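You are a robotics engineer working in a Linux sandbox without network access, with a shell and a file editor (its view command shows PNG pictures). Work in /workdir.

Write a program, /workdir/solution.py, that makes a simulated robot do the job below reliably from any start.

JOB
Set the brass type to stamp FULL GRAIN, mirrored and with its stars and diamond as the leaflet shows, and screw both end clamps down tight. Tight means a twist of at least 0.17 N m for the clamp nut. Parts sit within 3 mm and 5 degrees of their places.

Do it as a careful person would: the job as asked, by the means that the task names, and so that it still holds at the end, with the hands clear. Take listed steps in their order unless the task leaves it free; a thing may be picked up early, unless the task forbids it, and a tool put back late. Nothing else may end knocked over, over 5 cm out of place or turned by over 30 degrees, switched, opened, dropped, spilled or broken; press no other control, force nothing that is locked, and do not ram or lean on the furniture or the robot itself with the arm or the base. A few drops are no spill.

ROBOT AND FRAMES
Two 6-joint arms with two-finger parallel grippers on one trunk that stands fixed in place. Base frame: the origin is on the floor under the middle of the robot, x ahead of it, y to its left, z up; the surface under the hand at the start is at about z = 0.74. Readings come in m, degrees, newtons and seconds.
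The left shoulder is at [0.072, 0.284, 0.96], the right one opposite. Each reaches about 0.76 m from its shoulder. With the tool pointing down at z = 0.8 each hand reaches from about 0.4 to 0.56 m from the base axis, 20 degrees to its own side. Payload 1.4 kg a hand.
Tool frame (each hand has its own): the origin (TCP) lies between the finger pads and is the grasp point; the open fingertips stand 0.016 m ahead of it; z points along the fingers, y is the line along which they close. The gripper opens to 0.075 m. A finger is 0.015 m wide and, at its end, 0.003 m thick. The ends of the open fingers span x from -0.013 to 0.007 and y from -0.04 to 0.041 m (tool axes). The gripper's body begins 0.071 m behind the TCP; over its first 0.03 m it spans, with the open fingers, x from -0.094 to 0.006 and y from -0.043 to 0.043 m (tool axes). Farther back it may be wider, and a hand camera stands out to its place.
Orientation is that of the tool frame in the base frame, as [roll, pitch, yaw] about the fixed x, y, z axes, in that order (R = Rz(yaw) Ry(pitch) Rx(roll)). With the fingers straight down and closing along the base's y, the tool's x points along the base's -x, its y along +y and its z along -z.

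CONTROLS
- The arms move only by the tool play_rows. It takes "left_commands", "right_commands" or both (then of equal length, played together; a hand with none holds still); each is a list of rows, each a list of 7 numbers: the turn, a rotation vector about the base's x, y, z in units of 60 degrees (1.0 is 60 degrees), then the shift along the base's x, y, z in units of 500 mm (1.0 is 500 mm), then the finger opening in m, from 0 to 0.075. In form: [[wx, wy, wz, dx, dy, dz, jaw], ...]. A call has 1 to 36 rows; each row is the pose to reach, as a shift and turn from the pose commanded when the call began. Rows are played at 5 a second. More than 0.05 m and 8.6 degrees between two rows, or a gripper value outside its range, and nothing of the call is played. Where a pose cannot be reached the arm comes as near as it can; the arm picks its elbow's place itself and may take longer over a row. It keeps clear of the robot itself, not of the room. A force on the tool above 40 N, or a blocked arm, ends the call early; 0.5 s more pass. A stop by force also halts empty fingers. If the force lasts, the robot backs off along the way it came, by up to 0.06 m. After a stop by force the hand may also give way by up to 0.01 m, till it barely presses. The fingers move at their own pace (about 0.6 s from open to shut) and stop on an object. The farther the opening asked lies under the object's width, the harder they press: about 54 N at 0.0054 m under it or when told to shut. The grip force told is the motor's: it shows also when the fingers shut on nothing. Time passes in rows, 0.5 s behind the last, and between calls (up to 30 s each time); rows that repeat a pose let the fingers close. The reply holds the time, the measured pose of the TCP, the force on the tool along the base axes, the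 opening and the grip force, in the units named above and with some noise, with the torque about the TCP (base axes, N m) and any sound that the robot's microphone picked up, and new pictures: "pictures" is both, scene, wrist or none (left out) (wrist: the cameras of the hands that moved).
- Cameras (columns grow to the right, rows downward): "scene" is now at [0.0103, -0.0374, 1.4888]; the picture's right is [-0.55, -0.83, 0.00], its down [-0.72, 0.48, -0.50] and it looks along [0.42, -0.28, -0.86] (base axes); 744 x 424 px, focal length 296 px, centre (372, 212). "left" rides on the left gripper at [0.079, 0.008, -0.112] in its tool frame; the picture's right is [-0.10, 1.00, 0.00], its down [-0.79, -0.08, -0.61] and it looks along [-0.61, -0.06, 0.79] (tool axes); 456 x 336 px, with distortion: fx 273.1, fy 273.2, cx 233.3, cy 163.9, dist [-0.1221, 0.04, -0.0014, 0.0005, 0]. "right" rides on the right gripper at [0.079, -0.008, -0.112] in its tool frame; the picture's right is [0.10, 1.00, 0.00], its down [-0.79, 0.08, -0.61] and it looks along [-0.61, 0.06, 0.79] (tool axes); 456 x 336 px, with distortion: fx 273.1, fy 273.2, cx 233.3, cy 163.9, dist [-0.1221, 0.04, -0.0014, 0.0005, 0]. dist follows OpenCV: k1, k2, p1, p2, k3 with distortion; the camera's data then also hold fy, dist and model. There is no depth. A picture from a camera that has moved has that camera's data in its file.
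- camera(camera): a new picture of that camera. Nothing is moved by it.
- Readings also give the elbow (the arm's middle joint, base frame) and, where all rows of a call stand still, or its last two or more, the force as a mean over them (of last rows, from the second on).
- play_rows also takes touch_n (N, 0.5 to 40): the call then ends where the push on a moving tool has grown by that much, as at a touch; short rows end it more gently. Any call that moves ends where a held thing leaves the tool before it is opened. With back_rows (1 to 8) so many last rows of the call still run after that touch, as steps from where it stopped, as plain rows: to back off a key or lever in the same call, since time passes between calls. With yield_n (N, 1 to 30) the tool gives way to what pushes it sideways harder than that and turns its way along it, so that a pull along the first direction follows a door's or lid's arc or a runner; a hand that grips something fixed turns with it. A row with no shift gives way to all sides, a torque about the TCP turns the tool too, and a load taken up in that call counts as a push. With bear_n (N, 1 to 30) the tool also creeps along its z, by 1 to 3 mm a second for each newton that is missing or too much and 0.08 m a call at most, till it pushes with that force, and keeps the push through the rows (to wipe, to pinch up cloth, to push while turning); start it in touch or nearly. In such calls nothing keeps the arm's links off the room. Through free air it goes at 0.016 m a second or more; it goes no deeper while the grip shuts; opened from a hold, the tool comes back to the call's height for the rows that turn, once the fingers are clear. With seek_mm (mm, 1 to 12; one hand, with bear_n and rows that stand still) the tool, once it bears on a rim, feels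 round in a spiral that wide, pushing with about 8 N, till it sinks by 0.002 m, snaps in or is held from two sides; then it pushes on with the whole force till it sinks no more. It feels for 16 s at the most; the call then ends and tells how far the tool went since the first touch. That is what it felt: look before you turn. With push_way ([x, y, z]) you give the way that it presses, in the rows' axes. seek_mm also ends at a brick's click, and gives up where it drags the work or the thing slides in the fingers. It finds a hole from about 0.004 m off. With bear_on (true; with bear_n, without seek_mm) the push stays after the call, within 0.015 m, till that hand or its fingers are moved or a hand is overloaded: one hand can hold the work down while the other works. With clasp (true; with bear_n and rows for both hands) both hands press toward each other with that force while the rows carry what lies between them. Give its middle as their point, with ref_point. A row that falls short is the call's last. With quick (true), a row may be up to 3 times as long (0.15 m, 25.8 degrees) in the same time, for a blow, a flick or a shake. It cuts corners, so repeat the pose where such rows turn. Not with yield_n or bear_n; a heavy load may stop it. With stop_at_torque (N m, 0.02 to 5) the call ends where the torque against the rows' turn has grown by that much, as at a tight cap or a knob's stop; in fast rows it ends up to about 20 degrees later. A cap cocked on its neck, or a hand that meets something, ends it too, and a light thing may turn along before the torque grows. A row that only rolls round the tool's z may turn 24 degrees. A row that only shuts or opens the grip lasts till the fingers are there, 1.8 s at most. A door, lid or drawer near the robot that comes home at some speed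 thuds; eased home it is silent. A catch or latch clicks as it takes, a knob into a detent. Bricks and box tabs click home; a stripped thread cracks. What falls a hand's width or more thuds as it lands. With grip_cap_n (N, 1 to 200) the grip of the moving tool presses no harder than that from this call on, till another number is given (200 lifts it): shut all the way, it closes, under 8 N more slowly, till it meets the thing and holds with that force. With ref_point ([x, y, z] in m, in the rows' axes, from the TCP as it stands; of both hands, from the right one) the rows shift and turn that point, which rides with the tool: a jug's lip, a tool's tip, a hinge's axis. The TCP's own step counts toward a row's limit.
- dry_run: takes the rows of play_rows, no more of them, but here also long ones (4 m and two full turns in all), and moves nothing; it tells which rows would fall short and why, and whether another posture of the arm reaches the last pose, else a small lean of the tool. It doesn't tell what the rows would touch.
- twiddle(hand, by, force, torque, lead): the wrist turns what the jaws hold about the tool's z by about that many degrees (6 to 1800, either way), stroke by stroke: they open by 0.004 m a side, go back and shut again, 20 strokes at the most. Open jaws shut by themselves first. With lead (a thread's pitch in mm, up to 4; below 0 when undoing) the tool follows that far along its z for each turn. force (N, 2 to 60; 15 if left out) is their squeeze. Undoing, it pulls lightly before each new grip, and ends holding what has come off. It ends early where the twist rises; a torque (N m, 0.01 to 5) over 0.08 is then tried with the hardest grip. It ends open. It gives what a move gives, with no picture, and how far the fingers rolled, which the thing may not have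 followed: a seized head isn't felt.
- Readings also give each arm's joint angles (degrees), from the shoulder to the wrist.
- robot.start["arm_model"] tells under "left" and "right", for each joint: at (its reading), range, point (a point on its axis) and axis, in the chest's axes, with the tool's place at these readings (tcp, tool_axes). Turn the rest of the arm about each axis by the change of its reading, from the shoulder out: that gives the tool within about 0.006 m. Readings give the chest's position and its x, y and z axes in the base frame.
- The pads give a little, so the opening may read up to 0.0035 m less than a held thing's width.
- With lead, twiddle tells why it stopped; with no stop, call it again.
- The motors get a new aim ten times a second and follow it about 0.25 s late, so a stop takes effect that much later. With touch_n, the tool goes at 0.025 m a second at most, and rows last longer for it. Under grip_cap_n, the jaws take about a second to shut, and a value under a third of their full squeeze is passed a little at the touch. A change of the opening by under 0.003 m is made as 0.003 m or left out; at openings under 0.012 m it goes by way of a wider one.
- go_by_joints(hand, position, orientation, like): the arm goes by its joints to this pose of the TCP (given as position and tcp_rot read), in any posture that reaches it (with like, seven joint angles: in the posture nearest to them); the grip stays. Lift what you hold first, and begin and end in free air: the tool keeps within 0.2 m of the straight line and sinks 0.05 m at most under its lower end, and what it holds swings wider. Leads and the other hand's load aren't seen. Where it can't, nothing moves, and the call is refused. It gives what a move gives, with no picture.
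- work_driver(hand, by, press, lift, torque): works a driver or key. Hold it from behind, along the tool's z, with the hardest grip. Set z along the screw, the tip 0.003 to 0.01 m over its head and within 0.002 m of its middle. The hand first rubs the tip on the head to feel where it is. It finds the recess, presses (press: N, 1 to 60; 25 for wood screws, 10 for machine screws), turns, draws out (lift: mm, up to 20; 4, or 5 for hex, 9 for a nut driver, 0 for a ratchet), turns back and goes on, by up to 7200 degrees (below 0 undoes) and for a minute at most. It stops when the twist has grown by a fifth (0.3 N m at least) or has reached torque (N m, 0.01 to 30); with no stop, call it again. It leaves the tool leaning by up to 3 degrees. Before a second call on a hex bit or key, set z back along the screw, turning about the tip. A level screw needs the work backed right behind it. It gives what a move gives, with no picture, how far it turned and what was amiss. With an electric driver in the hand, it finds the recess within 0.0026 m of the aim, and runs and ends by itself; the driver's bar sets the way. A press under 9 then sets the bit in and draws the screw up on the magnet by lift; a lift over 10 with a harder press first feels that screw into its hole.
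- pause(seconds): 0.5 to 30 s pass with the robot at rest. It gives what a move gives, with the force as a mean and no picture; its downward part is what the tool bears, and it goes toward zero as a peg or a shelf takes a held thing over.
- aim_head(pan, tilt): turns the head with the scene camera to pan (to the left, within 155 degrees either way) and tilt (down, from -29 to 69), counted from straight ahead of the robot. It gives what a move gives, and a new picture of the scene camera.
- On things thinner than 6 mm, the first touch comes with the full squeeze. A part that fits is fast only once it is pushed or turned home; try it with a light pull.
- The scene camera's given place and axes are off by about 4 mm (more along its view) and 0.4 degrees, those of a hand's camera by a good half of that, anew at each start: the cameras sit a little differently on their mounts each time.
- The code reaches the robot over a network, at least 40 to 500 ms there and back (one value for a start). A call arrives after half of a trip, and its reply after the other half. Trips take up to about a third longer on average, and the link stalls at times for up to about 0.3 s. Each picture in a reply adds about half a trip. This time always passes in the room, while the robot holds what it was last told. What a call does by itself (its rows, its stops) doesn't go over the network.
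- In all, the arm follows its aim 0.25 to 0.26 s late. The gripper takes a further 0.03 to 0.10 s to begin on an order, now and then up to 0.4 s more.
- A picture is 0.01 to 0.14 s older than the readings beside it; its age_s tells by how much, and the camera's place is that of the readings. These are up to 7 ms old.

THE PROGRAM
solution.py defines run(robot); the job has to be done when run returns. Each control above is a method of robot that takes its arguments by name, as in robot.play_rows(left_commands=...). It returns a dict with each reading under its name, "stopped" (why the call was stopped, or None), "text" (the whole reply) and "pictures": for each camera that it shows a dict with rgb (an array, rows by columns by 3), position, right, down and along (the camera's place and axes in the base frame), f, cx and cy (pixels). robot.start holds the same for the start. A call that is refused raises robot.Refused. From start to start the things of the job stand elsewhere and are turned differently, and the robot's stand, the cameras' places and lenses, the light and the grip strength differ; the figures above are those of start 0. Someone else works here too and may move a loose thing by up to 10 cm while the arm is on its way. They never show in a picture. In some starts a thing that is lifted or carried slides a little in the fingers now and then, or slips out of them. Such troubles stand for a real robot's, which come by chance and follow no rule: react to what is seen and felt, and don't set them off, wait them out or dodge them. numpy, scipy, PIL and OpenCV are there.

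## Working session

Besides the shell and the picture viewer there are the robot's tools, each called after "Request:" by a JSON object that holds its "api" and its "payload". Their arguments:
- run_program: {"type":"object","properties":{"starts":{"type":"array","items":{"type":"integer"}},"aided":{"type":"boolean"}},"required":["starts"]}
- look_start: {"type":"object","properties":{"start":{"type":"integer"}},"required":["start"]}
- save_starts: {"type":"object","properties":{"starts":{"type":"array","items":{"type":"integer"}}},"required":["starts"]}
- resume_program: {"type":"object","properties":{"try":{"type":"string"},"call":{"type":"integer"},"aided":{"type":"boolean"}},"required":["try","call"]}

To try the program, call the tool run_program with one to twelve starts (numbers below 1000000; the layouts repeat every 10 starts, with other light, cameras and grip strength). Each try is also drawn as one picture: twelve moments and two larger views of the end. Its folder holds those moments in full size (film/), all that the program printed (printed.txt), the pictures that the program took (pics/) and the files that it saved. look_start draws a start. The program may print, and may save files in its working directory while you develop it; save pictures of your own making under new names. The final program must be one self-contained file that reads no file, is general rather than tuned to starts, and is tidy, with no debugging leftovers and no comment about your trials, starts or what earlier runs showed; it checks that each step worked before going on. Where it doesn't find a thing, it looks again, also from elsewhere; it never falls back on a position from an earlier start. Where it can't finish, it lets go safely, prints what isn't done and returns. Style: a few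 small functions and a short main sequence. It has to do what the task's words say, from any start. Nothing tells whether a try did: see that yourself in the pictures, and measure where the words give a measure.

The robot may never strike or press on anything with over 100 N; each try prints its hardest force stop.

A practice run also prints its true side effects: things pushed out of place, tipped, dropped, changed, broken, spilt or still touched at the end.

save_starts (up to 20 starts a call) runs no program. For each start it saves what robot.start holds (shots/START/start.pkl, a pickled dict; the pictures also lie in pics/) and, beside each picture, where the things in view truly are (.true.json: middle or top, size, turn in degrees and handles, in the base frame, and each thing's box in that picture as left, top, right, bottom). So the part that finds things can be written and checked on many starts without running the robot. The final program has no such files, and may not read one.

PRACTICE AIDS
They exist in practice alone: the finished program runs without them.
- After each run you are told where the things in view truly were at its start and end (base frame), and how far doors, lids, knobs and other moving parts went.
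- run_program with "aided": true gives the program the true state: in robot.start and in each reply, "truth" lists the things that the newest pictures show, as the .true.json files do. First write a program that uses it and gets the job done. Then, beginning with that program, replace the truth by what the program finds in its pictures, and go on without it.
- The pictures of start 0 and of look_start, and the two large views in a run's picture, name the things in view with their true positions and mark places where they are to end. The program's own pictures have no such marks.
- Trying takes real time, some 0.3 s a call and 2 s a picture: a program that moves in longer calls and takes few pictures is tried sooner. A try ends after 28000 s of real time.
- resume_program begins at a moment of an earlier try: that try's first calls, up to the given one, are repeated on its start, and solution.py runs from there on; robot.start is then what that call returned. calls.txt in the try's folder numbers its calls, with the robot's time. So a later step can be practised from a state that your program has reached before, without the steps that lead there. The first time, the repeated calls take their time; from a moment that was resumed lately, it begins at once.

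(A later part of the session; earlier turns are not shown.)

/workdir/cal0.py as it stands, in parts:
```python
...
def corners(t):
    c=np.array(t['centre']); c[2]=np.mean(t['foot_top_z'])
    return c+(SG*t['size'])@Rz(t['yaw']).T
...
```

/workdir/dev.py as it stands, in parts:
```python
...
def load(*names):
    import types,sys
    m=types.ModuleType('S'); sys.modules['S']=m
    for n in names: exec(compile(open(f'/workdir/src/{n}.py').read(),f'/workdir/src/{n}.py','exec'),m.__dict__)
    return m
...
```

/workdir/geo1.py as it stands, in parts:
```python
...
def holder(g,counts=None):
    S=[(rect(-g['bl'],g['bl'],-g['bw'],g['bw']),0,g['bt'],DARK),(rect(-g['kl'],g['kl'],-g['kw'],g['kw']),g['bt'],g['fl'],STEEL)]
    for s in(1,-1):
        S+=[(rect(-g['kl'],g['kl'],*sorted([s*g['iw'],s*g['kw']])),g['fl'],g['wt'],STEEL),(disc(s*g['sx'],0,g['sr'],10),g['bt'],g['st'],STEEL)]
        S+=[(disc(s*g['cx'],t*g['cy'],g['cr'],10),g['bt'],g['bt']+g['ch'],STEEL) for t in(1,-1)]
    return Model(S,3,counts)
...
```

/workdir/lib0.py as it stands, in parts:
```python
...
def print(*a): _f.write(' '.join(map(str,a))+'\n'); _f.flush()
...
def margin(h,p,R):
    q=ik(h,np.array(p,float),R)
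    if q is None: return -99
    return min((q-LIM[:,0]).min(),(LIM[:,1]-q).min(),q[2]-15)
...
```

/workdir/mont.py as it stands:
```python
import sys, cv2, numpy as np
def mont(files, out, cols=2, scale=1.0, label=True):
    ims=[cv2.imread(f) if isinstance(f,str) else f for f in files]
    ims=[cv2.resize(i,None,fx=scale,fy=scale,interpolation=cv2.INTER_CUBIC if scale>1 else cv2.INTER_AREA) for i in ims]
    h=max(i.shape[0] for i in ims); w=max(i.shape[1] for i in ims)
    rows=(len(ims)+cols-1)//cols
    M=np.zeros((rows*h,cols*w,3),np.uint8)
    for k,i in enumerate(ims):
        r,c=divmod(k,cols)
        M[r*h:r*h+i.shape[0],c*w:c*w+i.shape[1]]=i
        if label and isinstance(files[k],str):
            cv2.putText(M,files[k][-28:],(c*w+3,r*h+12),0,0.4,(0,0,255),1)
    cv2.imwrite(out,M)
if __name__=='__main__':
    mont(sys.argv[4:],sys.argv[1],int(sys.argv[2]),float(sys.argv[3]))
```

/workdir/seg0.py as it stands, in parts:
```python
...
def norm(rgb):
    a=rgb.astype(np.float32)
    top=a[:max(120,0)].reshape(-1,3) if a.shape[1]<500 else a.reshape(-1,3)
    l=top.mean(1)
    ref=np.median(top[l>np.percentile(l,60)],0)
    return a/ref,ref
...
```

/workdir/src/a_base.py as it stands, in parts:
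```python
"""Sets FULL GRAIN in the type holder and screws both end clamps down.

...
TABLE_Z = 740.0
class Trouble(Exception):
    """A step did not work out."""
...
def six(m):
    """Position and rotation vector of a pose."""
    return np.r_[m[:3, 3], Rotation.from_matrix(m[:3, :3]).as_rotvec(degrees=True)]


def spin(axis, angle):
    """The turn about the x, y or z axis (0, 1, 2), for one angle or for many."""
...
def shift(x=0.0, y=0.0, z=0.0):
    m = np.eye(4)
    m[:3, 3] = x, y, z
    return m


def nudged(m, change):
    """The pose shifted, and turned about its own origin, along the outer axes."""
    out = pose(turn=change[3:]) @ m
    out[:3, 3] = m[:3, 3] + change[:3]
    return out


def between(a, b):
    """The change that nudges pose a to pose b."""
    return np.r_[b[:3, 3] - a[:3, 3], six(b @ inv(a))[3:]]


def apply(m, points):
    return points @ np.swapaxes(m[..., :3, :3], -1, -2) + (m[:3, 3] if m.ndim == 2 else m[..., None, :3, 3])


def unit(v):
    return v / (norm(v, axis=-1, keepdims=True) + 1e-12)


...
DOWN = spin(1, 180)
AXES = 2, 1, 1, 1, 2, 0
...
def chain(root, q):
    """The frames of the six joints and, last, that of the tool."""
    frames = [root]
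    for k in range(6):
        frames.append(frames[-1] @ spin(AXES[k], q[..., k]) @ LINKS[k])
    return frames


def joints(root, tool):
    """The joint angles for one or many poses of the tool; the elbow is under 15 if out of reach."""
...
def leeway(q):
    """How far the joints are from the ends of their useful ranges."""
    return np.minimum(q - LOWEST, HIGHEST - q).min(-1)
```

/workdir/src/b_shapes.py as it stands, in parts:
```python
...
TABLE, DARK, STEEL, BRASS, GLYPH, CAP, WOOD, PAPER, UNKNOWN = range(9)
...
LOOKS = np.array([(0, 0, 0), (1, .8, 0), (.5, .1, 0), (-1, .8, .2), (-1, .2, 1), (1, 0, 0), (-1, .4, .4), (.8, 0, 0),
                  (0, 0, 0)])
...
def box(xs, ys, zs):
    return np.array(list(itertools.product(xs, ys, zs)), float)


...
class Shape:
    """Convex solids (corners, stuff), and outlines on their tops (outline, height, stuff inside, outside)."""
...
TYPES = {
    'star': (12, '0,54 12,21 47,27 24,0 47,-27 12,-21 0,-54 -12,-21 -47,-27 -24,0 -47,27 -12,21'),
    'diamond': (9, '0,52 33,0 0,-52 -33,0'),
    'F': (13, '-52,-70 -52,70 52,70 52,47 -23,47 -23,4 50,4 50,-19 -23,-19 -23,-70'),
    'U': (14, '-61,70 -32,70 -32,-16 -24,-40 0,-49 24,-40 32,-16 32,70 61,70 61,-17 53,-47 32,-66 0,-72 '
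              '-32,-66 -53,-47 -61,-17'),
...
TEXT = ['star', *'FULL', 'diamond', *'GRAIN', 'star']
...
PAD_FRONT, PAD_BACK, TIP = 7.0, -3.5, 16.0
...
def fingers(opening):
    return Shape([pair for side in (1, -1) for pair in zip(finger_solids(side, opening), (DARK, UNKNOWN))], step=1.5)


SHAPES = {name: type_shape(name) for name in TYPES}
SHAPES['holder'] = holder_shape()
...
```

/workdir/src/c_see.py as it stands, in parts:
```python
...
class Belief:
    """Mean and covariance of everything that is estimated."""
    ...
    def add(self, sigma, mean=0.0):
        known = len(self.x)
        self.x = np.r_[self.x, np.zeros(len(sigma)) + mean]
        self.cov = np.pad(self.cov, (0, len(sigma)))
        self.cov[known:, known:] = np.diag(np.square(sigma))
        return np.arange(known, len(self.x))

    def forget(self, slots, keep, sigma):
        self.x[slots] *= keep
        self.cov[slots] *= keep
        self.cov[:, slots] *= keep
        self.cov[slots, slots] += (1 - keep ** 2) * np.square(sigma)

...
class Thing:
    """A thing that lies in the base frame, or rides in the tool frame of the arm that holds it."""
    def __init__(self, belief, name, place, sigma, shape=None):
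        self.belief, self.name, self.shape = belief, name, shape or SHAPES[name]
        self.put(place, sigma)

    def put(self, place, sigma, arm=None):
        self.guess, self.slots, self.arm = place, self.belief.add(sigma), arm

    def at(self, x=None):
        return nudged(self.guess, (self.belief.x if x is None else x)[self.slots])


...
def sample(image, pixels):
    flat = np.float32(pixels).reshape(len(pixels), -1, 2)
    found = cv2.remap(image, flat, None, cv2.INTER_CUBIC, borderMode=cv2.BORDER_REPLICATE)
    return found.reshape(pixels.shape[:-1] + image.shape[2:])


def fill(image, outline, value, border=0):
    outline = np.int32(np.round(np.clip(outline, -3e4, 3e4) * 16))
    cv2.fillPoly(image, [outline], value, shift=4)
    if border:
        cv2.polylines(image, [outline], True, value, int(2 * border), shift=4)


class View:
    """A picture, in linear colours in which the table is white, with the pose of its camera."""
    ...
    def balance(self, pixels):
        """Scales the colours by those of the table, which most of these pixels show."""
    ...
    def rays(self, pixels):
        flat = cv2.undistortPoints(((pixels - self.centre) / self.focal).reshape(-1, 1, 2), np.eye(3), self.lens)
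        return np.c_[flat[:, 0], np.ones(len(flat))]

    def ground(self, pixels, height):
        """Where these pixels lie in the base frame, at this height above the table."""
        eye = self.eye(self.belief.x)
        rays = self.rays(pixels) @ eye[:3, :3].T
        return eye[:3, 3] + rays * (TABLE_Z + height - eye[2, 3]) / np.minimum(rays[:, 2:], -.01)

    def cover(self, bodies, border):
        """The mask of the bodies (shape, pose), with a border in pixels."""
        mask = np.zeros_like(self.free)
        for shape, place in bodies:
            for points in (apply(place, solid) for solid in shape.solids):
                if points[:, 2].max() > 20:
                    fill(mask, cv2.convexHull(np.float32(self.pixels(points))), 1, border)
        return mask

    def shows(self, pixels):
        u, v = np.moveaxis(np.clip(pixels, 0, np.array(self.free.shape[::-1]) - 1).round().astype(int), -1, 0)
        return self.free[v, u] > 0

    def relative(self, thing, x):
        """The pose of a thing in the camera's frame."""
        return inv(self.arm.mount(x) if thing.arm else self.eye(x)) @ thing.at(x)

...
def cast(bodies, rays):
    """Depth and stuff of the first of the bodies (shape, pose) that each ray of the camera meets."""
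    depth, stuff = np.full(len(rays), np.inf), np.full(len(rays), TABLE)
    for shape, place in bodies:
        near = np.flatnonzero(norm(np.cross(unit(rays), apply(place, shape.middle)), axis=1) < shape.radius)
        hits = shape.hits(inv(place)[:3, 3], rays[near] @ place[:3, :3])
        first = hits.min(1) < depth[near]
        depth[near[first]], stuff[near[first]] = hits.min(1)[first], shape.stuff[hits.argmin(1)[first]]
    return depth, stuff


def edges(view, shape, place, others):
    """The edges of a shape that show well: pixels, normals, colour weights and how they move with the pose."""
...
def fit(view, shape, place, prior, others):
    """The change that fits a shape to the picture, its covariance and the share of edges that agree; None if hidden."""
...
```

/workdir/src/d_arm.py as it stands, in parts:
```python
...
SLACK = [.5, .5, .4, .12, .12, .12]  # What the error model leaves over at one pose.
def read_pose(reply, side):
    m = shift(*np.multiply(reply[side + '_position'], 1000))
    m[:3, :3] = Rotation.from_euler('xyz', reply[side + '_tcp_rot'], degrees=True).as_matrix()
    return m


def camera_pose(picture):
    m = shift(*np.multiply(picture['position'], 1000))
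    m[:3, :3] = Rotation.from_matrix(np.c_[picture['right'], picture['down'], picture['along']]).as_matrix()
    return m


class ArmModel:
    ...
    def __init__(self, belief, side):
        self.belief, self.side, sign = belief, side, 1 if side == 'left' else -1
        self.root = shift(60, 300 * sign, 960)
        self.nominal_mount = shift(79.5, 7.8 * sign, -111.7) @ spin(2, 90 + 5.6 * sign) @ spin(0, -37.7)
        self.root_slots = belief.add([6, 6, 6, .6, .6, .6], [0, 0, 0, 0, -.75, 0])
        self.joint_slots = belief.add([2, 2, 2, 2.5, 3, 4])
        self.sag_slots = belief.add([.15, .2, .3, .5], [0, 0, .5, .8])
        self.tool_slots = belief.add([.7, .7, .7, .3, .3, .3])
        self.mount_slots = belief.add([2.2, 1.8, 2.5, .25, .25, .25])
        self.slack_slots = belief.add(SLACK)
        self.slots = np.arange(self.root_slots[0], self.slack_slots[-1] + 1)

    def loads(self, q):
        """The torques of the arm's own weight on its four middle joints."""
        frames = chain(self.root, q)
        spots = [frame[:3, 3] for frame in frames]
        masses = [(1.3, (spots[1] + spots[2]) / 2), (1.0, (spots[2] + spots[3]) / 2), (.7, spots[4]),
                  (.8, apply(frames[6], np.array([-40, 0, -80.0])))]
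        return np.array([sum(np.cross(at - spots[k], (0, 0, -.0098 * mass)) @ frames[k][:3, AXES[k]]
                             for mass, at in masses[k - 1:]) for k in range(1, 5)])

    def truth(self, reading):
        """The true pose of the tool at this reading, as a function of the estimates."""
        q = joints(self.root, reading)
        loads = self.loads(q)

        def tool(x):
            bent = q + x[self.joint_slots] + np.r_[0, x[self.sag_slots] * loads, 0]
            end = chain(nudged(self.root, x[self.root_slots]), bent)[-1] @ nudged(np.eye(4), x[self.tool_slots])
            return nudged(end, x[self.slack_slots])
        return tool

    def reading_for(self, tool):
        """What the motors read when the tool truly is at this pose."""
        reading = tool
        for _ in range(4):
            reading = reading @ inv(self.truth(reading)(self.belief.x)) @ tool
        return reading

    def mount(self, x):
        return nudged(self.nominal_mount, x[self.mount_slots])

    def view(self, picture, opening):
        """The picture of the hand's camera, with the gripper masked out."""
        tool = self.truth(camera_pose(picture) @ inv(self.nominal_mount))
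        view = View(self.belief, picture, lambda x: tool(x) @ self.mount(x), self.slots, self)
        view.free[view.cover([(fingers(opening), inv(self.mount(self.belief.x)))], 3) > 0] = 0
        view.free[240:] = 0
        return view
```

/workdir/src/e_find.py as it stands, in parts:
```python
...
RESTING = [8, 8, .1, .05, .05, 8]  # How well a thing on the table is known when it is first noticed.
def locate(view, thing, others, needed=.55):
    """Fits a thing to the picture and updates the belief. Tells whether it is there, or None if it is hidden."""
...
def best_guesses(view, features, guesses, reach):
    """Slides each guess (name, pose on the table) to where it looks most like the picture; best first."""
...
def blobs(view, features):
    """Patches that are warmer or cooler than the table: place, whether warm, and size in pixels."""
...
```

View /workdir/v/a.png

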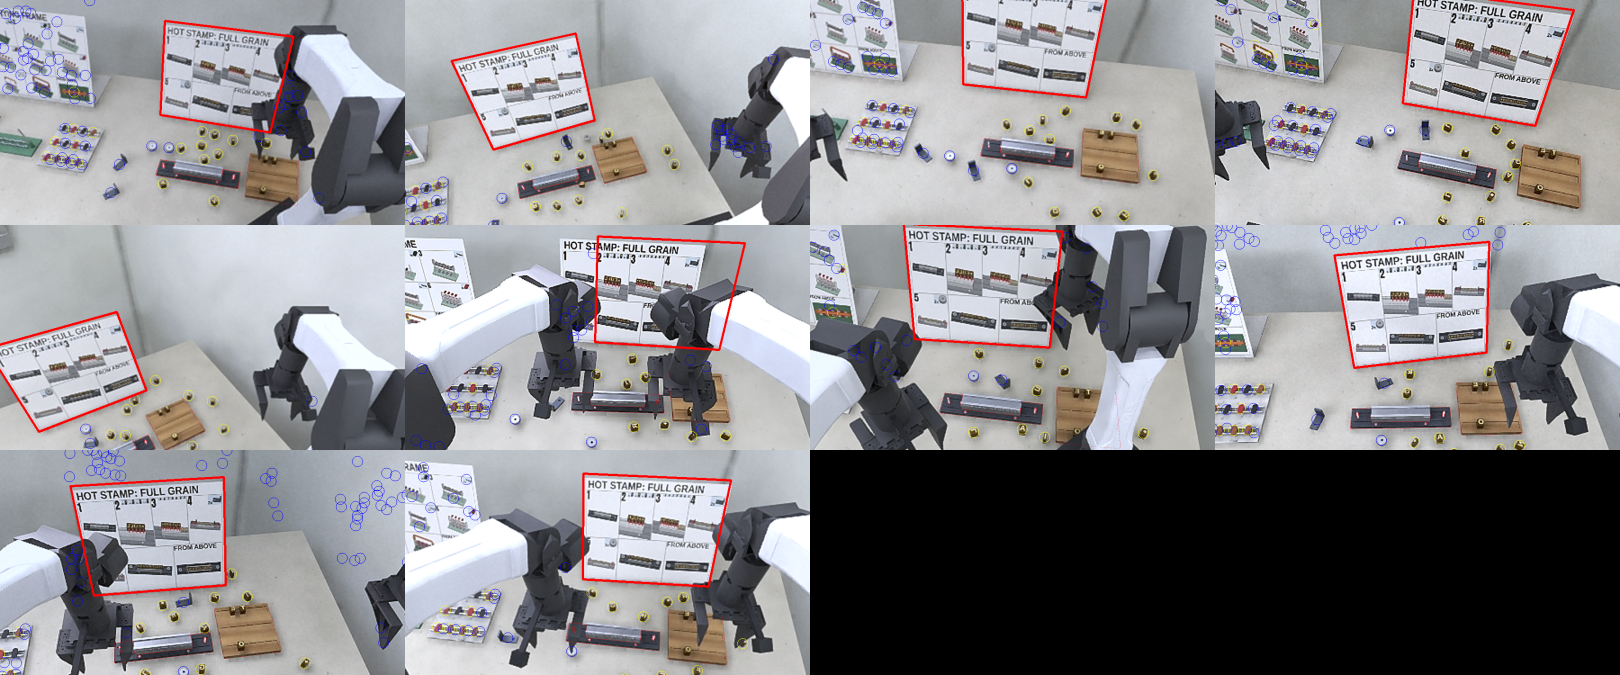

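```bash
cd /workdir; python3 - <<'E'
p='src/c_see.py'; s=open(p).read()
a=s.index("    def cover(self"); b=s.index("    def shows(self")
s=s[:a]+'''    def cover(self, bodies, border):
        """Which pixels the bodies (shape, pose) cover, with a border."""
        rows, columns = self.free.shape
        grid = np.mgrid[.5:columns:2, .5:rows:2].T
        mask = np.isfinite(cast(bodies, self.rays(grid))[0]).reshape(grid.shape[:2])
        return cv2.dilate(np.uint8(mask).repeat(2, 0).repeat(2, 1), np.ones((2 * border + 1,) * 2)) > 0

'''+s[b:]
s=s.replace('''    depth, stuff = np.full(len(rays), np.inf), np.full(len(rays), TABLE)
    for shape, place in bodies:
        near = np.flatnonzero(norm(np.cross(unit(rays), apply(place, shape.middle)), axis=1) < shape.radius)
''','''    depth, stuff, ways = np.full(len(rays), np.inf), np.full(len(rays), TABLE), unit(rays)
    for shape, place in bodies:
        middle = apply(place, shape.middle)
        near = np.flatnonzero(middle @ middle - np.maximum(ways @ middle, 0) ** 2 < shape.radius ** 2)
        if not len(near):
            continue
''')
s=s.replace("        self.put(place, sigma)\n","        self.seen = False\n        self.put(place, sigma)\n")
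open(p,'w').write(s)

p='src/d_arm.py'; s=open(p).read()
a=s.index("    def loads(self"); b=s.index("    def truth(self")
s=s[:a]+'''    def loads(self, q):
        """The torques of the arm's own weight on its joints."""
        frames = chain(self.root, q)
        spots = [frame[..., :3, 3] for frame in frames]
        masses = [(1.3, (spots[1] + spots[2]) / 2), (1.0, (spots[2] + spots[3]) / 2), (.7, spots[4]),
                  (.8, (frames[6] @ shift(-40, 0, -80))[..., :3, 3])]
        torques = np.zeros_like(q)
        for k in range(1, 5):
            moment = sum(np.cross(at - spots[k], (0, 0, -.0098 * mass)) for mass, at in masses[k - 1:])
            torques[..., k] = (moment * frames[k][..., :3, AXES[k]]).sum(-1)
        return torques

'''+s[b:]
s=s.replace("belief.add([.15, .2, .3, .5], [0, 0, .5, .8])","belief.add([0, .15, .2, .3, .5, 0], [0, 0, 0, .5, .8, 0])").replace("np.r_[0, x[self.sag_slots] * loads, 0]","x[self.sag_slots] * loads")
a=s.index("    def reading_for(self"); b=s.index("    def mount(self")
s=s[:a]+'''    def angles(self, tool):
        """What the joints read when the tool truly is at one or many poses."""
        x = self.belief.x
        bent = joints(nudged(self.root, x[self.root_slots]), tool @ inv(nudged(np.eye(4), x[self.tool_slots])))
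        q = bent - x[self.joint_slots]
        return q - x[self.sag_slots] * self.loads(q)

    def reading_for(self, tool):
        reading = chain(self.root, self.angles(tool))[-1]
        return reading @ inv(self.truth(reading)(self.belief.x)) @ tool

'''+s[b:]
s=s.replace("3) > 0] = 0","3)] = 0")
open(p,'w').write(s)

p='src/b_shapes.py'; s=open(p).read()
s+='''SHAPES['surroundings'] = Shape([(box(*sides), UNKNOWN) for sides in (
    ((-900, -385), (-120, 130), (0, 80)), ((-900, -385), (130, 600), (0, 255)), ((570, 900), (-600, 600), (0, 255)))], step=500)
PARTS = TEXT + ['clamp', 'nut'] * 2
PERIOD = dict.fromkeys(SHAPES, 360) | dict.fromkeys(['star', 'diamond', *'INO'], 180) | {'nut': 15}  # Of the symmetry.
'''
s=s.replace('''SHAPES = {name: type''','''def hand_points(shut, opened):
    """Points all over the hand, with the room that its fingers sweep between two openings."""
    points = [(x, side * y, z) for z in (16, 14, 12, 9, 6, 3, 0, -4, -8, -13, -19, -26, -35, -46) for side in (1, -1)
              for back, thick in [[np.interp(z, (-46, -11, TIP), ends) for ends in ((-85, -28.3, PAD_BACK), (22, 7.6, 2.85))]]
              for x in np.linspace(back, PAD_FRONT, 4 + (16 - z) // 8) for y in np.linspace(shut / 2, opened / 2 + thick, 3)]
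    return np.vstack([points, box(np.linspace(-98, 10, 7), np.linspace(-62, 62, 8), (-55, -105)),
                      box((58, 75, 93, 110), (-30, -10, 10, 30), (-90, -145)), box((-85, -44, -3), (-40, 0, 40), (-170, -240))])


SHAPES = {name: type''')
open(p,'w').write(s)
E
cat > src/f_bench.py <<'E'
# ---------------------------------------------------------------- the table

class Relief:
    """How high the things stand at each spot of the table, all widened by a margin."""

    def __init__(self, things, margin, floor=0):
        self.height = np.full((3600, 2400), floor, np.uint8)
        for points in sorted((apply(thing.at(), solid) for thing in things if not thing.arm for solid in thing.shape.solids),
                             key=lambda points: points[:, 2].max()):
            top = int(np.clip(round(points[:, 2].max() - TABLE_Z), floor, 255))
            fill(self.height, cv2.convexHull(np.float32(self.cells(points))), top, 2 * margin)

    @staticmethod
    def cells(points):
        return (points[..., :2] + (200, 900)) * 2

    def room(self, poses, points):
        """For each pose of these points, how far they stay above everything."""
        points = apply(poses, points)
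        cells = np.clip(self.cells(points) + .5, 0, (2399, 3599)).astype(int)
        return (points[..., 2] - TABLE_Z - self.height[cells[..., 1], cells[..., 0]]).min(-1)


class Bench:
    """The things that have been found, and the spots that are worth a look."""

    def __init__(self):
        self.belief, self.holder, self.hints = Belief(), None, []
        self.things = [Thing(self.belief, 'chest', shift(z=TABLE_Z), [0] * 6)]

    def named(self, name):
        return [thing for thing in self.things if thing.name == name]

    def inside(self, points):
        """Whether points lie in the work area round the holder."""
        across, away = np.moveaxis(apply(inv(self.holder.at()), points)[..., :2], -1, 0)
        return (abs(across - 80) < 460) & (abs(away - 40) < 360)

    def unexplained(self, view, things):
        return view.features * (view.free & ~view.cover(view.bodies(things), 3))[..., None]

    def overview(self, picture):
        """Finds holder, board and leaflet in a picture of the scene camera, and notes where the parts seem to be."""
        slots, eye = self.belief.add([4, 4, 6, .4, .4, .4]), camera_pose(picture)
        view = View(self.belief, picture, lambda x: nudged(eye, x[slots]), slots)
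        view.balance(view.pixels(apply(inv(eye), box(range(250, 650, 20), range(-400, 400, 20), [TABLE_Z]))))
        if not self.holder:
            self.holder = self.find_large(view, 'holder', shift(z=TABLE_Z), (380, 500), range(-420, 421, 140), range(-150, -29, 10))
            self.things.append(Thing(self.belief, 'surroundings', self.holder.at(), [0] * 6))
        for name, *ranges in ('board', (-270, 270), (-80, 40), (-10, 0, 10)), ('leaflet', (-60, 60), (180, 270), range(-10, 11, 5)):
            if not self.named(name):
                self.find_large(view, name, self.holder.at(), *ranges)
        self.hints = [point for point, _, _ in blobs(view, self.unexplained(view, self.things)) if self.inside(point)]

    def find_large(self, view, name, frame, xs, ys, yaws):
        features = self.unexplained(view, self.things)
        if name == 'leaflet':
            features = np.minimum(abs(features), .6)
        guesses = [(name, frame @ shift(x, y) @ spin(2, yaw)) for x, y, yaw in box(xs, ys, yaws)]
        for _, _, place in itertools.islice(best_guesses(view, features - cv2.blur(features, (41, 41)), guesses, 25), 10):
            thing = Thing(self.belief, name, place, [15, 15, .1, .05, .05, 6])
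            if locate(view, thing, self.things, .5):
                self.things.append(thing)
                return thing
        raise Trouble(f'the {name} is not to be seen')

    def visible(self, view, points, skip=None, within=330):
        """Which of these points a picture shows from close by."""
        points = apply(inv(view.eye(self.belief.x)), points)
        clear = cast(view.bodies(self.things, skip), points)[0] > .98
        return clear & view.shows(view.pixels(points)) & (norm(points, axis=1) < within)

    def in_view(self, view, thing):
        """The share of a thing's upper edges that the picture shows."""
        points = apply(thing.at(), thing.shape.at)
        return self.visible(view, points[points[:, 2] >= np.median(points[:, 2])], thing).mean()

    def observe(self, view):
        """Brings all that is known up to date with a picture of a hand's camera."""
        pixels = np.mgrid[8:450:10, 8:240:10].T.reshape(-1, 2) * 1.0
        bare = np.isinf(cast(view.bodies(self.things), view.rays(pixels))[0]) & self.inside(view.ground(pixels, 0))
        view.balance(pixels[bare] if view.shows(pixels[bare]).sum() > 20 else pixels)
        eye, doubted = view.eye(self.belief.x)[:3, 3], []
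        for thing in sorted(self.things, key=lambda thing: (thing.name != 'holder', norm(thing.at()[:3, 3] - eye))):
            thing.seen = None
            if thing.arm is view.arm or thing is self.holder or thing.name == 'board':
                thing.seen = locate(view, thing, self.things)
            elif thing.name in (*TYPES, *PARTS) and not thing.arm and (share := self.in_view(view, thing)) > .5:
                thing.seen = locate(view, thing, self.things)
                if thing.seen is False and share > .9:
                    doubted.append(thing)
        self.discover(view, doubted)

    def discover(self, view, doubted):
        """Adds the parts that are new in a picture, and drops doubted ones that are plainly gone."""
        for thing in doubted:
            middle = view.pixels(apply(view.relative(thing, self.belief.x), thing.shape.at))
            if np.mean(sample(view.features, middle)[:, 0] * np.sign(LOOKS[thing.shape.stuff[0], 0])) < .1:
                self.things.remove(thing)
        tried = []
        while True:
            sure = [thing for thing in self.things if thing not in doubted]
            features = self.unexplained(view, sure)
            new = [blob for blob in blobs(view, features) if self.inside(blob[0])
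                   and self.visible(view, blob[0][None])[0] and all(norm(blob[0] - old) > 4 for old in tried)]
            if not new:
                return
            for point, warm, size in new:
                tried.append(point)
                part = self.identify(view, features, point, warm, size, sure)
                if part:
                    self.things = [thing for thing in self.things if thing not in doubted
                                   or norm((thing.at() - part.at())[:2, 3]) > 15] + [part]
                    break

    def identify(self, view, features, point, warm, size, others):
        """The part that a patch shows, if any."""
        guesses = [(name, shift(*point[:2], TABLE_Z) @ spin(2, yaw)) for name in (TYPES if warm else ('clamp', 'nut'))
                   for yaw in range(0, PERIOD[name], 15)]
        back, fitted = inv(view.eye(self.belief.x)), []
        for _, name, place in itertools.islice(best_guesses(view, features, guesses, size // 3 + 2), 4):
            along = np.kron(np.eye(2), back[:3, :3])
            prior = along @ np.diag(np.square([1.5, 1.5, .7, .3, .3, 7])) @ along.T
            found = fit(view, SHAPES[name], back @ place, prior, view.bodies(others))
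            if found and found[2] > .6:
                fitted.append((name, inv(back) @ nudged(back @ place, found[0])))
        for _, name, place in itertools.islice(best_guesses(view, features, fitted, 0), 1):
            part = Thing(self.belief, name, shift(*place[:2, 3], TABLE_Z) @ spin(2, heading(place)), RESTING)
            if self.in_view(view, part) > .9 and locate(view, part, others, .7):
                part.seen = True
                return part

E
cat > src/g_move.py <<'E'
# ---------------------------------------------------------------- moving

class Arm(ArmModel):
    """Moves one arm; all poses are true poses of its tool."""

    def __init__(self, robot, bench, side):
        super().__init__(bench.belief, side)
        self.robot, self.bench, self.reply, self.jaw, self.held = robot, bench, robot.start, 75, None
        self.home = shift(230, 400 * np.sign(self.root[1, 3]), 990) @ spin(2, 30 * np.sign(self.root[1, 3])) @ DOWN
        self.parked = self.calibrated = False

    @property
    def reading(self):
        return read_pose(self.reply, self.side)

    @property
    def tool(self):
        return self.truth(self.reading)(self.belief.x)

    @property
    def opening(self):
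        return self.reply[self.side + '_opening'] * 1000

    def note(self, reply):
        """Takes in the reply to a move, and tells why it was stopped, if it was."""
        before, self.reply, self.parked = self.reading, reply, False
        moved = between(before, self.reading)
        self.belief.forget(self.slack_slots, np.exp(-(norm(moved[:3]) + 3 * norm(moved[3:])) / 30), SLACK)
        return reply['stopped']

    def play(self, readings, **options):
        """Goes through these readings."""
        for first in range(0, len(readings), 36):
            changes = [between(self.reading, reading) for reading in readings[first:first + 36]]
            rows = [np.r_[change[3:] / 60, change[:3] / 500, self.jaw / 1000].tolist() for change in changes]
            stopped = self.note(self.robot.play_rows(**{self.side + '_commands': rows}, **options))
            if stopped:
                return stopped

    def line(self, tool, step=30.0, **options):
        change = between(self.reading, self.reading_for(tool))
        rows = int(max(norm(change[:3]) / step, norm(change[3:]) / 6)) + 1
        return self.play([nudged(self.reading, change * (k + 1) / rows) for k in range(rows)], **options)

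    def settle(self, tool, within=.7, tries=4):
        """Goes straight to a pose, and makes up for what the soft joints leave over."""
        for _ in range(tries):
            error = between(self.tool, tool)
            if norm(error[:3]) < within and norm(error[3:]) < within:
                break
            if self.line(tool, 15):
                raise Trouble('the hand was stopped')

    def grip(self, jaw):
        self.jaw = min(jaw, 75)
        self.play([self.reading] * 2)

    def outline(self):
        """Points all over the hand and what it holds."""
        points = hand_points(self.opening, max(self.opening, self.jaw))
        return np.vstack([points, apply(self.held.at(), self.held.shape.corners)]) if self.held else points

    def travel(self, tool):
        """Goes up, over by the joints, and down, as low as is clear of everything."""
        relief, points = Relief(self.bench.things, 20, 34), self.outline()
        for height, via in itertools.product(range(0, 250, 15), ([], [self.home])):
            ends = [shift(z=max(0, TABLE_Z + height - end[2, 3])) @ end for end in (self.tool, tool)]
            corners = self.angles(np.array([ends[0], *via, ends[1]]))
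            way = np.vstack([np.linspace(a, b, int(abs(b - a).max() / 2) + 2) for a, b in zip(corners, corners[1:])])
            readings = chain(self.root, way)[-1]
            poses = np.array([self.truth(reading)(self.belief.x) for reading in readings])
            if leeway(corners).min() > -8 and relief.room(poses, points).min() > 12:
                break
        else:
            raise Trouble('there is no clear way')
        lift = [nudged(self.reading, between(self.reading, readings[0]) * k / 6) for k in range(1, 7)]
        stopped = norm(between(self.reading, readings[0])[:3]) > 5 and self.play(spaced([self.reading, *lift]))
        if stopped or self.play(spaced([self.reading, *readings])) or ends[1][2, 3] > tool[2, 3] + 1 and self.line(tool):
            raise Trouble('the hand was stopped on its way')

    def park(self):
        if not self.parked:
            self.travel(self.home)
            self.parked = True

    def look(self):
        view = self.view(self.robot.camera(camera=self.side)['pictures'][self.side], self.opening)
        self.bench.observe(view)
        return view

    def measure_mount(self, picture):
        """Learns where the camera sits from the outline of the fingers."""
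        view, tips = self.view(picture, self.opening), Thing(self.belief, 'fingers', np.eye(4), [0] * 6, fingers(self.opening))
        view.balance(np.mgrid[10:440:10, 10:230:10].T.reshape(-1, 2) * 1.0)
        view.free[60:200, 4:-4], view.free[200:], tips.arm = 1, 0, self
        return locate(view, tips, [], .4)

    def vantages(self, point, distance):
        """Poses, best first, from which the camera has a clear view of a point."""
        tilts, yaws = box((8, 22, 36, 50), range(0, 360, 15), [0]).T[:2]
        aim = apply(self.nominal_mount, unit(np.array([0, -.28, 1])) * distance)
        tools = shift(*point) @ spin(2, yaws) @ spin(1, -tilts) @ DOWN @ shift(*-aim)
        q = self.angles(tools)
        merit = np.minimum(leeway(q), 15) - abs(tilts - 22) / 5 - abs(q - joints(self.root, self.reading)).max(1) / 15
        usable = (leeway(q) > 5) & (Relief(self.bench.things, 25, 34).room(tools, hand_points(75, 75)) > 16)
        bodies = [(thing.shape, shift(*-point) @ thing.at()) for thing in self.bench.things if thing.name in ('board', 'leaflet', 'chest')]
        usable &= cast(bodies, (tools @ self.nominal_mount)[:, :3, 3] - point)[0] > 1
        return [tools[k] for k in np.argsort(-merit) if usable[k]]


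def spaced(readings):
    """Leaves out the readings that aren't needed to keep the rows short enough."""
    kept = readings[:1]
    for this, following in zip(readings[1:], readings[2:]):
        change = between(kept[-1], following)
        if norm(change[:3]) > 42 or norm(change[3:]) > 7.5:
            kept.append(this)
    return kept[1:] + readings[-1:]

E
cat >> src/a_base.py <<'E'
E
python3 - <<'E'
p='/workdir/src/a_base.py'; s=open(p).read()
s=s.replace('''def unit(v):''','''def heading(m):
    return np.degrees(np.arctan2(m[1, 0], m[0, 0]))


def unit(v):''')
open(p,'w').write(s)
E
cat > src/x_survey.py <<'E'
class Job:
    def __init__(self, robot):
        self.robot, self.bench = robot, Bench()
        self.arms = [Arm(robot, self.bench, side) for side in ('right', 'left')]

    def use(self, arm):
        for other in self.arms:
            if other is not arm:
                other.park()
        return arm

    def prepare(self):
        for arm in self.arms:
            arm.measure_mount(self.robot.start['pictures'][arm.side])
            arm.park()
        self.bench.overview(self.robot.camera(camera='scene')['pictures']['scene'])
        for arm in self.arms[::-1]:
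            self.calibrate(arm)

    def calibrate(self, arm):
        """Looks at the holder from postures that differ as much as they can."""
        postures = []
        for distance in 310, 250, 220, 200:
            tools = arm.vantages(apply(self.bench.holder.at(), np.array([0, 0, 30])), distance)
            if not tools:
                break
            q = arm.angles(np.array(tools))
            k = np.min([norm(q - old, axis=1) for old in postures], 0).argmax() if postures else 0
            self.use(arm).travel(tools[k])
            arm.look()
            postures.append(q[k])
            arm.calibrated |= bool(self.bench.holder.seen)

    def search(self, done, spots):
        """Looks at one spot after the other till enough has been found."""
        while spots and not done():
            spot = spots.pop(0)
            for arm in sorted((arm for arm in self.arms if arm.calibrated), key=lambda arm: arm.parked):
                tools = arm.vantages(spot, 200) or arm.vantages(spot, 260)
                if tools:
                    self.use(arm).travel(tools[0])
                    view = arm.look()
                    if spots:
                        around = np.array(spots)[:, None] + box((-20, 20), (-20, 20), [10])
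                        seen = self.bench.visible(view, around.reshape(-1, 3), within=290).reshape(len(spots), -1).all(1)
                        spots = [spot for spot, known in zip(spots, seen) if not known]
                    break


def run(robot):
    job = Job(robot)
    job.prepare()
    bench = job.bench
    hints = sorted(bench.hints, key=lambda p: p[1])
    done = lambda: all(len(bench.named(name)) >= PARTS.count(name) for name in PARTS)
    grid = apply(bench.holder.at(), box(range(-320, 461, 60), range(-240, 301, 60), [15]))
    job.search(done, hints + list(grid))
    print('done', done())
    report(job)
E
cat > src/z_dev.py <<'E'

# ================================================================ development harness
import pickle, time, traceback, os, sys
np.set_printoptions(precision=2, suppress=True, linewidth=200)
DEV = dict(truth={}, n=0, calls=0, log=None, last=None, out='.', pics=True)
def log(*a):
    DEV['log'].write(f"[{DEV['calls']}] " + ' '.join(map(str, a)) + '\n'); DEV['log'].flush()
def tname(n):
    return {'end clamp': 'clamp', 'clamp nut': 'nut', 'star type': 'star', 'diamond type': 'diamond'}.get(n, n[7].upper() if n.startswith('letter') else n)
def truth_pose(t):
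    return shift(t['centre'][0] * 1000, t['centre'][1] * 1000, t['foot_top_z'][0] * 1000) @ spin(2, t['yaw'])
class Recorder:
    def __init__(s, robot, old=()):
        s.robot, s.calls, s.old, s.Refused = robot, [], list(old), getattr(robot, 'Refused', RuntimeError)
        s.start = s.old.pop(0)[2] if s.old else robot.start
        s.calls.append(('start', {}, dict(s.start)))
    def __getattr__(s, name):
        def f(**k):
            DEV['calls'] += 1
            if s.old:
                n, k0, r = s.old.pop(0)
                if n != name: raise SystemExit(f'replay mismatch {n} {name} at {DEV["calls"]}')
            elif s.robot is None: raise SystemExit('end of replay')
            else: r = dict(getattr(s.robot, name)(**k))
            s.calls.append((name, k, r))
            if r.get('truth'): DEV['last'] = r['truth']
            if r.get('stopped'): log('  STOPPED', name, r['stopped'])
            return r
        return f
def overlay(view, things, s=2):
    im = np.clip(view.colour * .6, 0, 1)[:250, :, ::-1] ** (1 / 2.2)
    im = cv2.resize((im * 255).astype(np.uint8), None, fx=s, fy=s, interpolation=cv2.INTER_CUBIC)
    for t in things:
        if t.arm not in (None, view.arm) or t.name in ('chest', 'surroundings'): continue
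        P = view.relative(t, t.belief.x)
        for u in edges(view, t.shape, P, view.bodies(things, t))[0]:
            cv2.circle(im, tuple(((u + .5) * s - .5).round().astype(int)), 0, (0, 255, 0) if t.seen else (0, 0, 255), -1)
        m = apply(P, t.shape.middle)
        if m[2] > 30 and t.shape.radius < 40: cv2.putText(im, t.name, tuple(np.int32(view.pixels(m[None])[0] * s + (14, -14))), 0, .5, (255, 0, 0) if t.seen else (0, 0, 255), 1)
    cv2.putText(im, str(DEV['calls']), (4, 16), 0, .6, (0, 0, 255), 2)
    return im
def versus(thing, truths):
    c = [(norm(d[:2]), d) for t in truths or () if tname(t['name']) == thing.name and not thing.arm for d in [between(truth_pose(t), thing.at())]]
    if not c: return ''
    d = min(c, key=lambda c: c[0])[1]; p = PERIOD[thing.name]
    return f"({d[0]:.1f},{d[1]:.1f},{(d[5] + p / 2) % p - p / 2:.0f})"
_observe = Bench.observe
def observe(self, view):
    t0, old = time.process_time(), list(self.things)
    _observe(self, view)
    log('look', view.arm.side, f'{time.process_time() - t0:.1f}s', ' '.join(('+' if t not in old else '') + t.name + ('*' if t.arm else '') + ('' if t.seen else '?') + versus(t, DEV['last']) for t in self.things if t.seen is not None),
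        *['-' + t.name for t in old if t not in self.things])
    if DEV['pics']: cv2.imwrite(f"{DEV['out']}/o{DEV['calls']:04d}.jpg", overlay(view, self.things))
Bench.observe = observe
def report(job):
    H = job.bench.holder.at()
    for t in job.bench.things: log(t.name, six(inv(H) @ t.at()))
    for a in job.arms: log(a.side, a.belief.x[a.slots])
_run = run
def run(robot, old=()):
    DEV['log'] = open(DEV['out'] + '/out.txt', 'w')
    rec = Recorder(robot, old)
    try: _run(rec)
    except Exception: log(traceback.format_exc()); print(traceback.format_exc()[-400:])
    finally:
        if robot is not None: pickle.dump(rec.calls, open('calls.pkl', 'wb'))
E
cat > mk.sh <<'E'
#!/bin/bash
# mk.sh module... : builds solution.py from the common modules plus the named ones
cd /workdir/src; cat a_base.py b_shapes.py c_see.py d_arm.py e_find.py f_bench.py g_move.py $(for m in "$@"; do echo $m.py; done) > ../solution.py; python3 -m py_compile ../solution.py
E
chmod +x mk.sh; ./mk.sh x_survey z_dev
cat > replay.py <<'E'
import sys,pickle,os,types
os.makedirs('/workdir/rp',exist_ok=True); os.system('rm -f /workdir/rp/*')
m=types.ModuleType('S'); sys.modules['S']=m; exec(compile(open('/workdir/solution.py').read(),'/workdir/solution.py','exec'),m.__dict__)
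m.DEV['out']='/workdir/rp'
m.run(None,pickle.load(open(f'/workdir/runs/{sys.argv[1]}/calls.pkl','rb')))
E
cat > t11.py <<'E'
import pickle,sys,types,numpy as np,time
m=types.ModuleType('S'); sys.modules['S']=m; exec(compile(open('/workdir/solution.py').read(),'/workdir/solution.py','exec'),m.__dict__); globals().update({k:v for k,v in vars(m).items() if k[0]!='_'})
from scipy.spatial.transform import Rotation
class Fake:
    def __init__(s,n):
        s.start=pickle.load(open(f'shots/{n}/start.pkl','rb')); s.st=dict(s.start,stopped=None); s.n=n
    def play_rows(s,**k):
        h='left' if 'left_commands' in k else 'right'; rows=np.array(k[h+'_commands']); d=np.diff(np.vstack([np.zeros(7),rows]),axis=0)
        print(h,len(rows),norm(d[:,3:6],axis=1).max()*500,norm(d[:,:3],axis=1).max()*60)
        P=nudged(read_pose(s.st,h),np.r_[rows[-1,3:6]*500,rows[-1,:3]*60]); s.st=dict(s.st); s.st[h+'_position']=P[:3,3]/1000; s.st[h+'_tcp_rot']=Rotation.from_matrix(P[:3,:3]).as_euler('xyz',degrees=True); print(six(P)); return s.st
    def camera(s,camera):
        if camera=='scene': return pickle.load(open(f'runs/011_start{s.n}/log.pkl','rb'))[0]
        return s.start
DEV['out']='rp'; import os; os.makedirs('rp',exist_ok=True); DEV['log']=sys.stdout
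job=Job(Fake(3)); t0=time.time(); job.prepare(); print(time.time()-t0)
E
python3 t11.py
```

```text
right 5 14.610369657414566 6.389124811209563
[ 230.28 -399.96  987.79  -46.39 -173.14    0.3 ]
left 8 41.98541008201945 4.054548829775781
[ 230.28  399.96  987.79   46.39 -173.14   -0.3 ]
left 13 37.679006481483675 7.175277110848594
[478.23 122.56 913.91  80.18 139.1  -16.23]
[0] look left 0.4s holder board
left 14 12.625263463485826 7.587765848229239
[437.03  -2.45 824.8  -30.81 130.23  20.2 ]
[0] look left 0.2s holder board
left 8 12.597541494930809 7.254133160389035
[457.49  61.75 814.6   20.55 131.9   -6.7 ]
[0] look left 0.2s holder board
left 8 7.189594256688508 6.013102328969174
[499.11  87.18 809.42  69.12 116.26 -32.83]
[0] look left 0.2s holder board
left 15 36.07992140885032 7.487173749800538
[ 228.64  398.31  991.8    42.95 -171.51    3.36]
right 15 38.79501856539826 6.218208752474981
[480.21 -52.5  913.9  -80.17 139.09  16.25]
[0] look right 0.3s holder board
right 14 11.625717778105125 7.540418924087968
[439.91  74.72 836.98  33.35 128.4  -16.23]
[0] look right 0.2s holder board
right 5 16.302749927827737 7.483053350467783
[456.33  27.12 828.4   -1.27 130.52   0.81]
[0] look right 0.2s holder board
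right 32 41.754713616640515 7.372283726983861
[501.3  -18.82 824.76 -67.82 112.97  31.88]
[0] look right 0.2s holder board
3.2724802494049072
```

Request:
{"api": "run_program", "payload": {"starts": [3,0], "aided": true}}

```text
start 3: the program ran to its end; ended at 194 s after 140 calls; force stops 0; side effects: none; picture: runs/012_start3/film.png
truly, at the start (base frame, m): star type middle [0.611, 0.107, 0.752], turned -45.0 degrees; letter f type middle [0.353, -0.252, 0.752], turned 140.0 degrees; letter u type middle [0.353, -0.18, 0.752], turned 128.0 degrees; letter l type middle [0.416, 0.015, 0.752], turned 135.0 degrees; letter l type middle [0.597, 0.032, 0.752], turned -156.0 degrees; diamond type middle [0.493, -0.338, 0.752], turned -80.0 degrees; letter g type middle [0.336, -0.067, 0.752], turned 25.0 degrees; letter r type middle [0.567, -0.033, 0.752], turned 8.0 degrees; letter a type middle [0.694, -0.236, 0.752], turned -83.0 degrees; letter i type middle [0.672, -0.297, 0.752], turned 120.0 degrees; letter n type middle [0.695, -0.074, 0.752], turned 55.0 degrees; star type middle [0.646, -0.003, 0.752], turned 96.0 degrees; end clamp middle [0.466, 0.336, 0.757], turned -126.0 degrees; end clamp middle [0.429, 0.173, 0.757], turned -151.0 degrees; clamp nut middle [0.449, 0.067, 0.751], turned -95.0 degrees; clamp nut middle [0.465, 0.253, 0.751], turned 9.0 degrees
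truly, at the end (base frame, m): star type middle [0.611, 0.107, 0.752], turned -45.0 degrees; letter f type middle [0.353, -0.252, 0.752], turned 140.0 degrees; letter u type middle [0.353, -0.18, 0.752], turned 128.0 degrees; letter l type middle [0.416, 0.015, 0.752], turned 135.0 degrees; letter l type middle [0.597, 0.032, 0.752], turned -156.0 degrees; diamond type middle [0.493, -0.338, 0.752], turned -80.0 degrees; letter g type middle [0.336, -0.067, 0.752], turned 25.0 degrees; letter r type middle [0.567, -0.033, 0.752], turned 8.0 degrees; letter a type middle [0.694, -0.236, 0.752], turned -83.0 degrees; letter i type middle [0.672, -0.297, 0.752], turned 120.0 degrees; letter n type middle [0.695, -0.074, 0.752], turned 55.0 degrees; star type middle [0.646, -0.003, 0.752], turned 96.0 degrees; end clamp middle [0.466, 0.336, 0.757], turned -126.0 degrees; end clamp middle [0.429, 0.173, 0.757], turned -151.0 degrees; clamp nut middle [0.449, 0.067, 0.751], turned -95.0 degrees; clamp nut middle [0.465, 0.253, 0.751], turned 9.0 degrees
done False

start 0: the program ran to its end; ended at 234 s after 142 calls; force stops 0; side effects: none; picture: runs/012_start0/film.png
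truly, at the start (base frame, m): star type middle [0.466, -0.489, 0.752], turned 50.0 degrees; letter f type middle [0.455, -0.358, 0.752], turned -21.0 degrees; letter u type middle [0.447, -0.411, 0.752], turned 26.0 degrees; letter l type middle [0.528, -0.453, 0.752], turned 178.0 degrees; diamond type middle [0.567, -0.426, 0.752], turned 19.0 degrees; letter g type middle [0.512, -0.384, 0.752], turned 122.0 degrees; letter a type middle [0.45, -0.192, 0.752], turned -11.0 degrees; letter i type middle [0.541, -0.32, 0.752], turned 4.0 degrees; letter n type middle [0.305, -0.292, 0.752], turned 91.0 degrees; star type middle [0.391, -0.585, 0.752], turned 142.0 degrees; end clamp middle [0.519, -0.038, 0.757], turned 89.0 degrees; end clamp middle [0.606, -0.112, 0.757], turned 107.0 degrees; clamp nut middle [0.602, -0.238, 0.751], turned 23.0 degrees; clamp nut middle [0.563, -0.283, 0.751], turned 113.0 degrees; letter o type middle [0.25, -0.44, 0.761], turned -135.0 degrees; letter e type middle [0.338, -0.528, 0.761], turned -135.0 degrees
truly, at the end (base frame, m): star type middle [0.466, -0.489, 0.752], turned 50.0 degrees; letter f type middle [0.455, -0.358, 0.752], turned -21.0 degrees; letter u type middle [0.447, -0.411, 0.752], turned 26.0 degrees; letter l type middle [0.528, -0.453, 0.752], turned 178.0 degrees; letter l type middle [0.186, -0.658, 0.752], turned 84.0 degrees; diamond type middle [0.567, -0.426, 0.752], turned 19.0 degrees; letter g type middle [0.512, -0.384, 0.752], turned 122.0 degrees; letter r type middle [0.284, -0.656, 0.752], turned 58.0 degrees; letter a type middle [0.45, -0.192, 0.752], turned -11.0 degrees; letter i type middle [0.541, -0.32, 0.752], turned 4.0 degrees; letter n type middle [0.305, -0.292,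 0.752], turned 91.0 degrees; star type middle [0.391, -0.585, 0.752], turned 142.0 degrees; end clamp middle [0.519, -0.038, 0.757], turned 89.0 degrees; end clamp middle [0.606, -0.112, 0.757], turned 107.0 degrees; clamp nut middle [0.602, -0.238, 0.751], turned 23.0 degrees; clamp nut middle [0.563, -0.283, 0.751], turned 113.0 degrees
done False
```

```bash
cd /workdir; cut -c1-260 runs/012_start3/out.txt | head -30; tail -22 runs/012_start3/out.txt | cut -c1-250; grep -c look runs/012_start3/out.txt;  python3 mont.py v/a.png 3 .7 $(ls runs/012_start3/o0*.jpg | sed -n '1p;4p;5p;8,19p')
```

```text
[5] look left 1.4s holder board +star(7.6,6.3,-0) +L(6.9,4.5,0) +nut(7.2,5.1,3)
[7] look left 0.5s holder board L(7.6,4.5,1) nut(7.8,4.7,3) +clamp(6.8,7.5,0)
[9] look left 0.2s holder board L(7.6,4.4,1) nut(7.6,4.7,3)
[11] look left 0.7s holder board star(9.0,7.2,-1) L(7.8,4.6,1) nut(7.8,4.8,3)
[14] look right 0.8s holder L(6.9,3.7,1) nut(7.0,3.9,3) +E
[16] look right 0.2s holder board star(8.0,5.7,-1) L(6.6,3.6,1) nut(6.7,3.8,3)
[18] look right 0.2s holder board L(6.0,3.5,0) nut(6.2,3.7,3)
[20] look right 1.5s holder star(7.3,5.1,-1) L(6.0,3.4,0) nut(6.2,3.5,3) E +diamond(157.9,337.7,-18)
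[22] look right 0.6s holder board +diamond(7.4,2.5,1)
[24] look right 1.1s +I(8.4,3.0,-0) +R(134.6,-198.5,88)
[26] look right 1.2s board +U(4.8,3.1,-0) +F(5.2,3.1,-1)
[28] look right 0.9s holder board U(5.0,3.2,0) F(5.3,3.3,-0) +G(4.6,3.0,1)
[30] look right 1.3s star(7.2,5.2,-0) E diamond(158.8,338.7,-18) R(132.7,-199.5,88) +L(6.4,4.4,-0) +N(7.7,3.8,0)
[32] look right 0.2s holder board L(5.9,3.6,0) nut(6.1,3.7,3) U(5.5,3.1,0) F(5.8,3.2,-0) G(5.1,2.8,1)
[34] look right 0.3s holder board star(6.8,5.1,0) diamond(159.1,339.3,-16) L(6.3,4.6,1) N(8.0,4.1,0)
[36] look right 0.2s holder board L(5.8,3.5,0) nut(6.1,3.6,3) clamp(5.5,5.6,1)
[38] look right 0.2s holder L(5.8,3.5,0) nut(6.1,3.6,3) clamp(5.4,5.6,1)
[40] look right 0.3s holder star(6.9,5.1,1) diamond(159.1,339.2,-17) L(6.3,4.6,1) N(8.1,4.2,-0)
[42] look right 0.6s holder nut(6.2,3.6,3) clamp(5.7,5.3,1) +nut(6.1,6.4,-6)
[44] look right 0.3s holder star(7.0,5.2,1) clamp(5.6,5.1,1) nut(5.9,6.0,-7)
[46] look right 0.3s clamp(5.6,5.0,1) nut(6.0,5.8,-7)
[48] look right 0.1s 
[50] look right 0.3s nut(6.1,6.0,-7)
[53] look left 0.3s 
[55] look left 0.1s 
[57] look left 0.1s 
[59] look left 0.1s 
[61] look left 0.4s 
[63] look left 0.1s 
[65] look left 0.1s holder clamp(5.7,4.9,0)
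[140] leaflet [-41.98 254.36   0.92   0.25   0.02   0.59]
[140] star [ -77.93   91.75    0.18    0.08    0.29 -134.68]
[140] L [  14.98 -104.25   -0.75    0.05    0.31 -134.79]
[140] nut [-36.89 -70.85  -0.84   0.22  -0.19  87.62]
[140] clamp [-143.99  -91.5    -0.37    0.17    0.13  -60.63]
[140] E [63.04 47.98  0.13  0.19 -0.19 99.48]
[140] diamond [ 33.   125.81   0.31   0.04  -0.36 173.77]
[140] diamond [ 368.87  -26.38   -0.42    0.      0.36 -169.58]
[140] I [ 327.67  152.83    0.43    0.09    0.33 -149.84]
[140] R [ 265.96  174.15    0.41   -0.02    0.39 -173.55]
[140] U [ 210.55 -167.72   -1.      0.1     0.31 -142.15]
[140] F [ 282.41 -167.48   -1.04    0.11    0.29 -130.  ]
[140] G [  97.85 -184.96   -1.07    0.16   -0.24  115.27]
[140] L [ -2.59  77.37   0.17   0.18   0.14 -65.84]
[140] N [104.06 175.89   0.81   0.1   -0.3  145.02]
[140] nut [-224.83  -54.84   -0.37    0.21   -0.19   91.89]
[140] clamp [561.13 173.77   0.39   0.18   0.21 -90.09]
[140] clamp [561.28  28.84  -0.24   0.18   0.21 -89.88]
[140] right [ 8.79  1.65 -0.78  0.06 -0.2   0.05  0.71 -0.19  0.52  1.02 -1.6   1.49  0.    0.04 -0.19  0.53  0.71  0.   -0.48 -0.03  0.21  0.02 -0.1   0.02  2.32 -1.22  0.61 -0.04  0.    0.05 -0.22 -0.3   0.07
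 -0.04  0.03 -0.02]
[140] left [-7.39  1.94  1.16  0.1  -1.22 -0.2   0.23 -0.21  1.29 -3.17  0.79 -1.44  0.    0.08 -0.16  0.15  0.72  0.    0.06  0.21 -0.11  0.06 -0.27 -0.02  3.08  2.64 -0.37 -0.08 -0.09 -0.09 -0.    0.   -0.
 -0.    0.   -0.  ]
67
```

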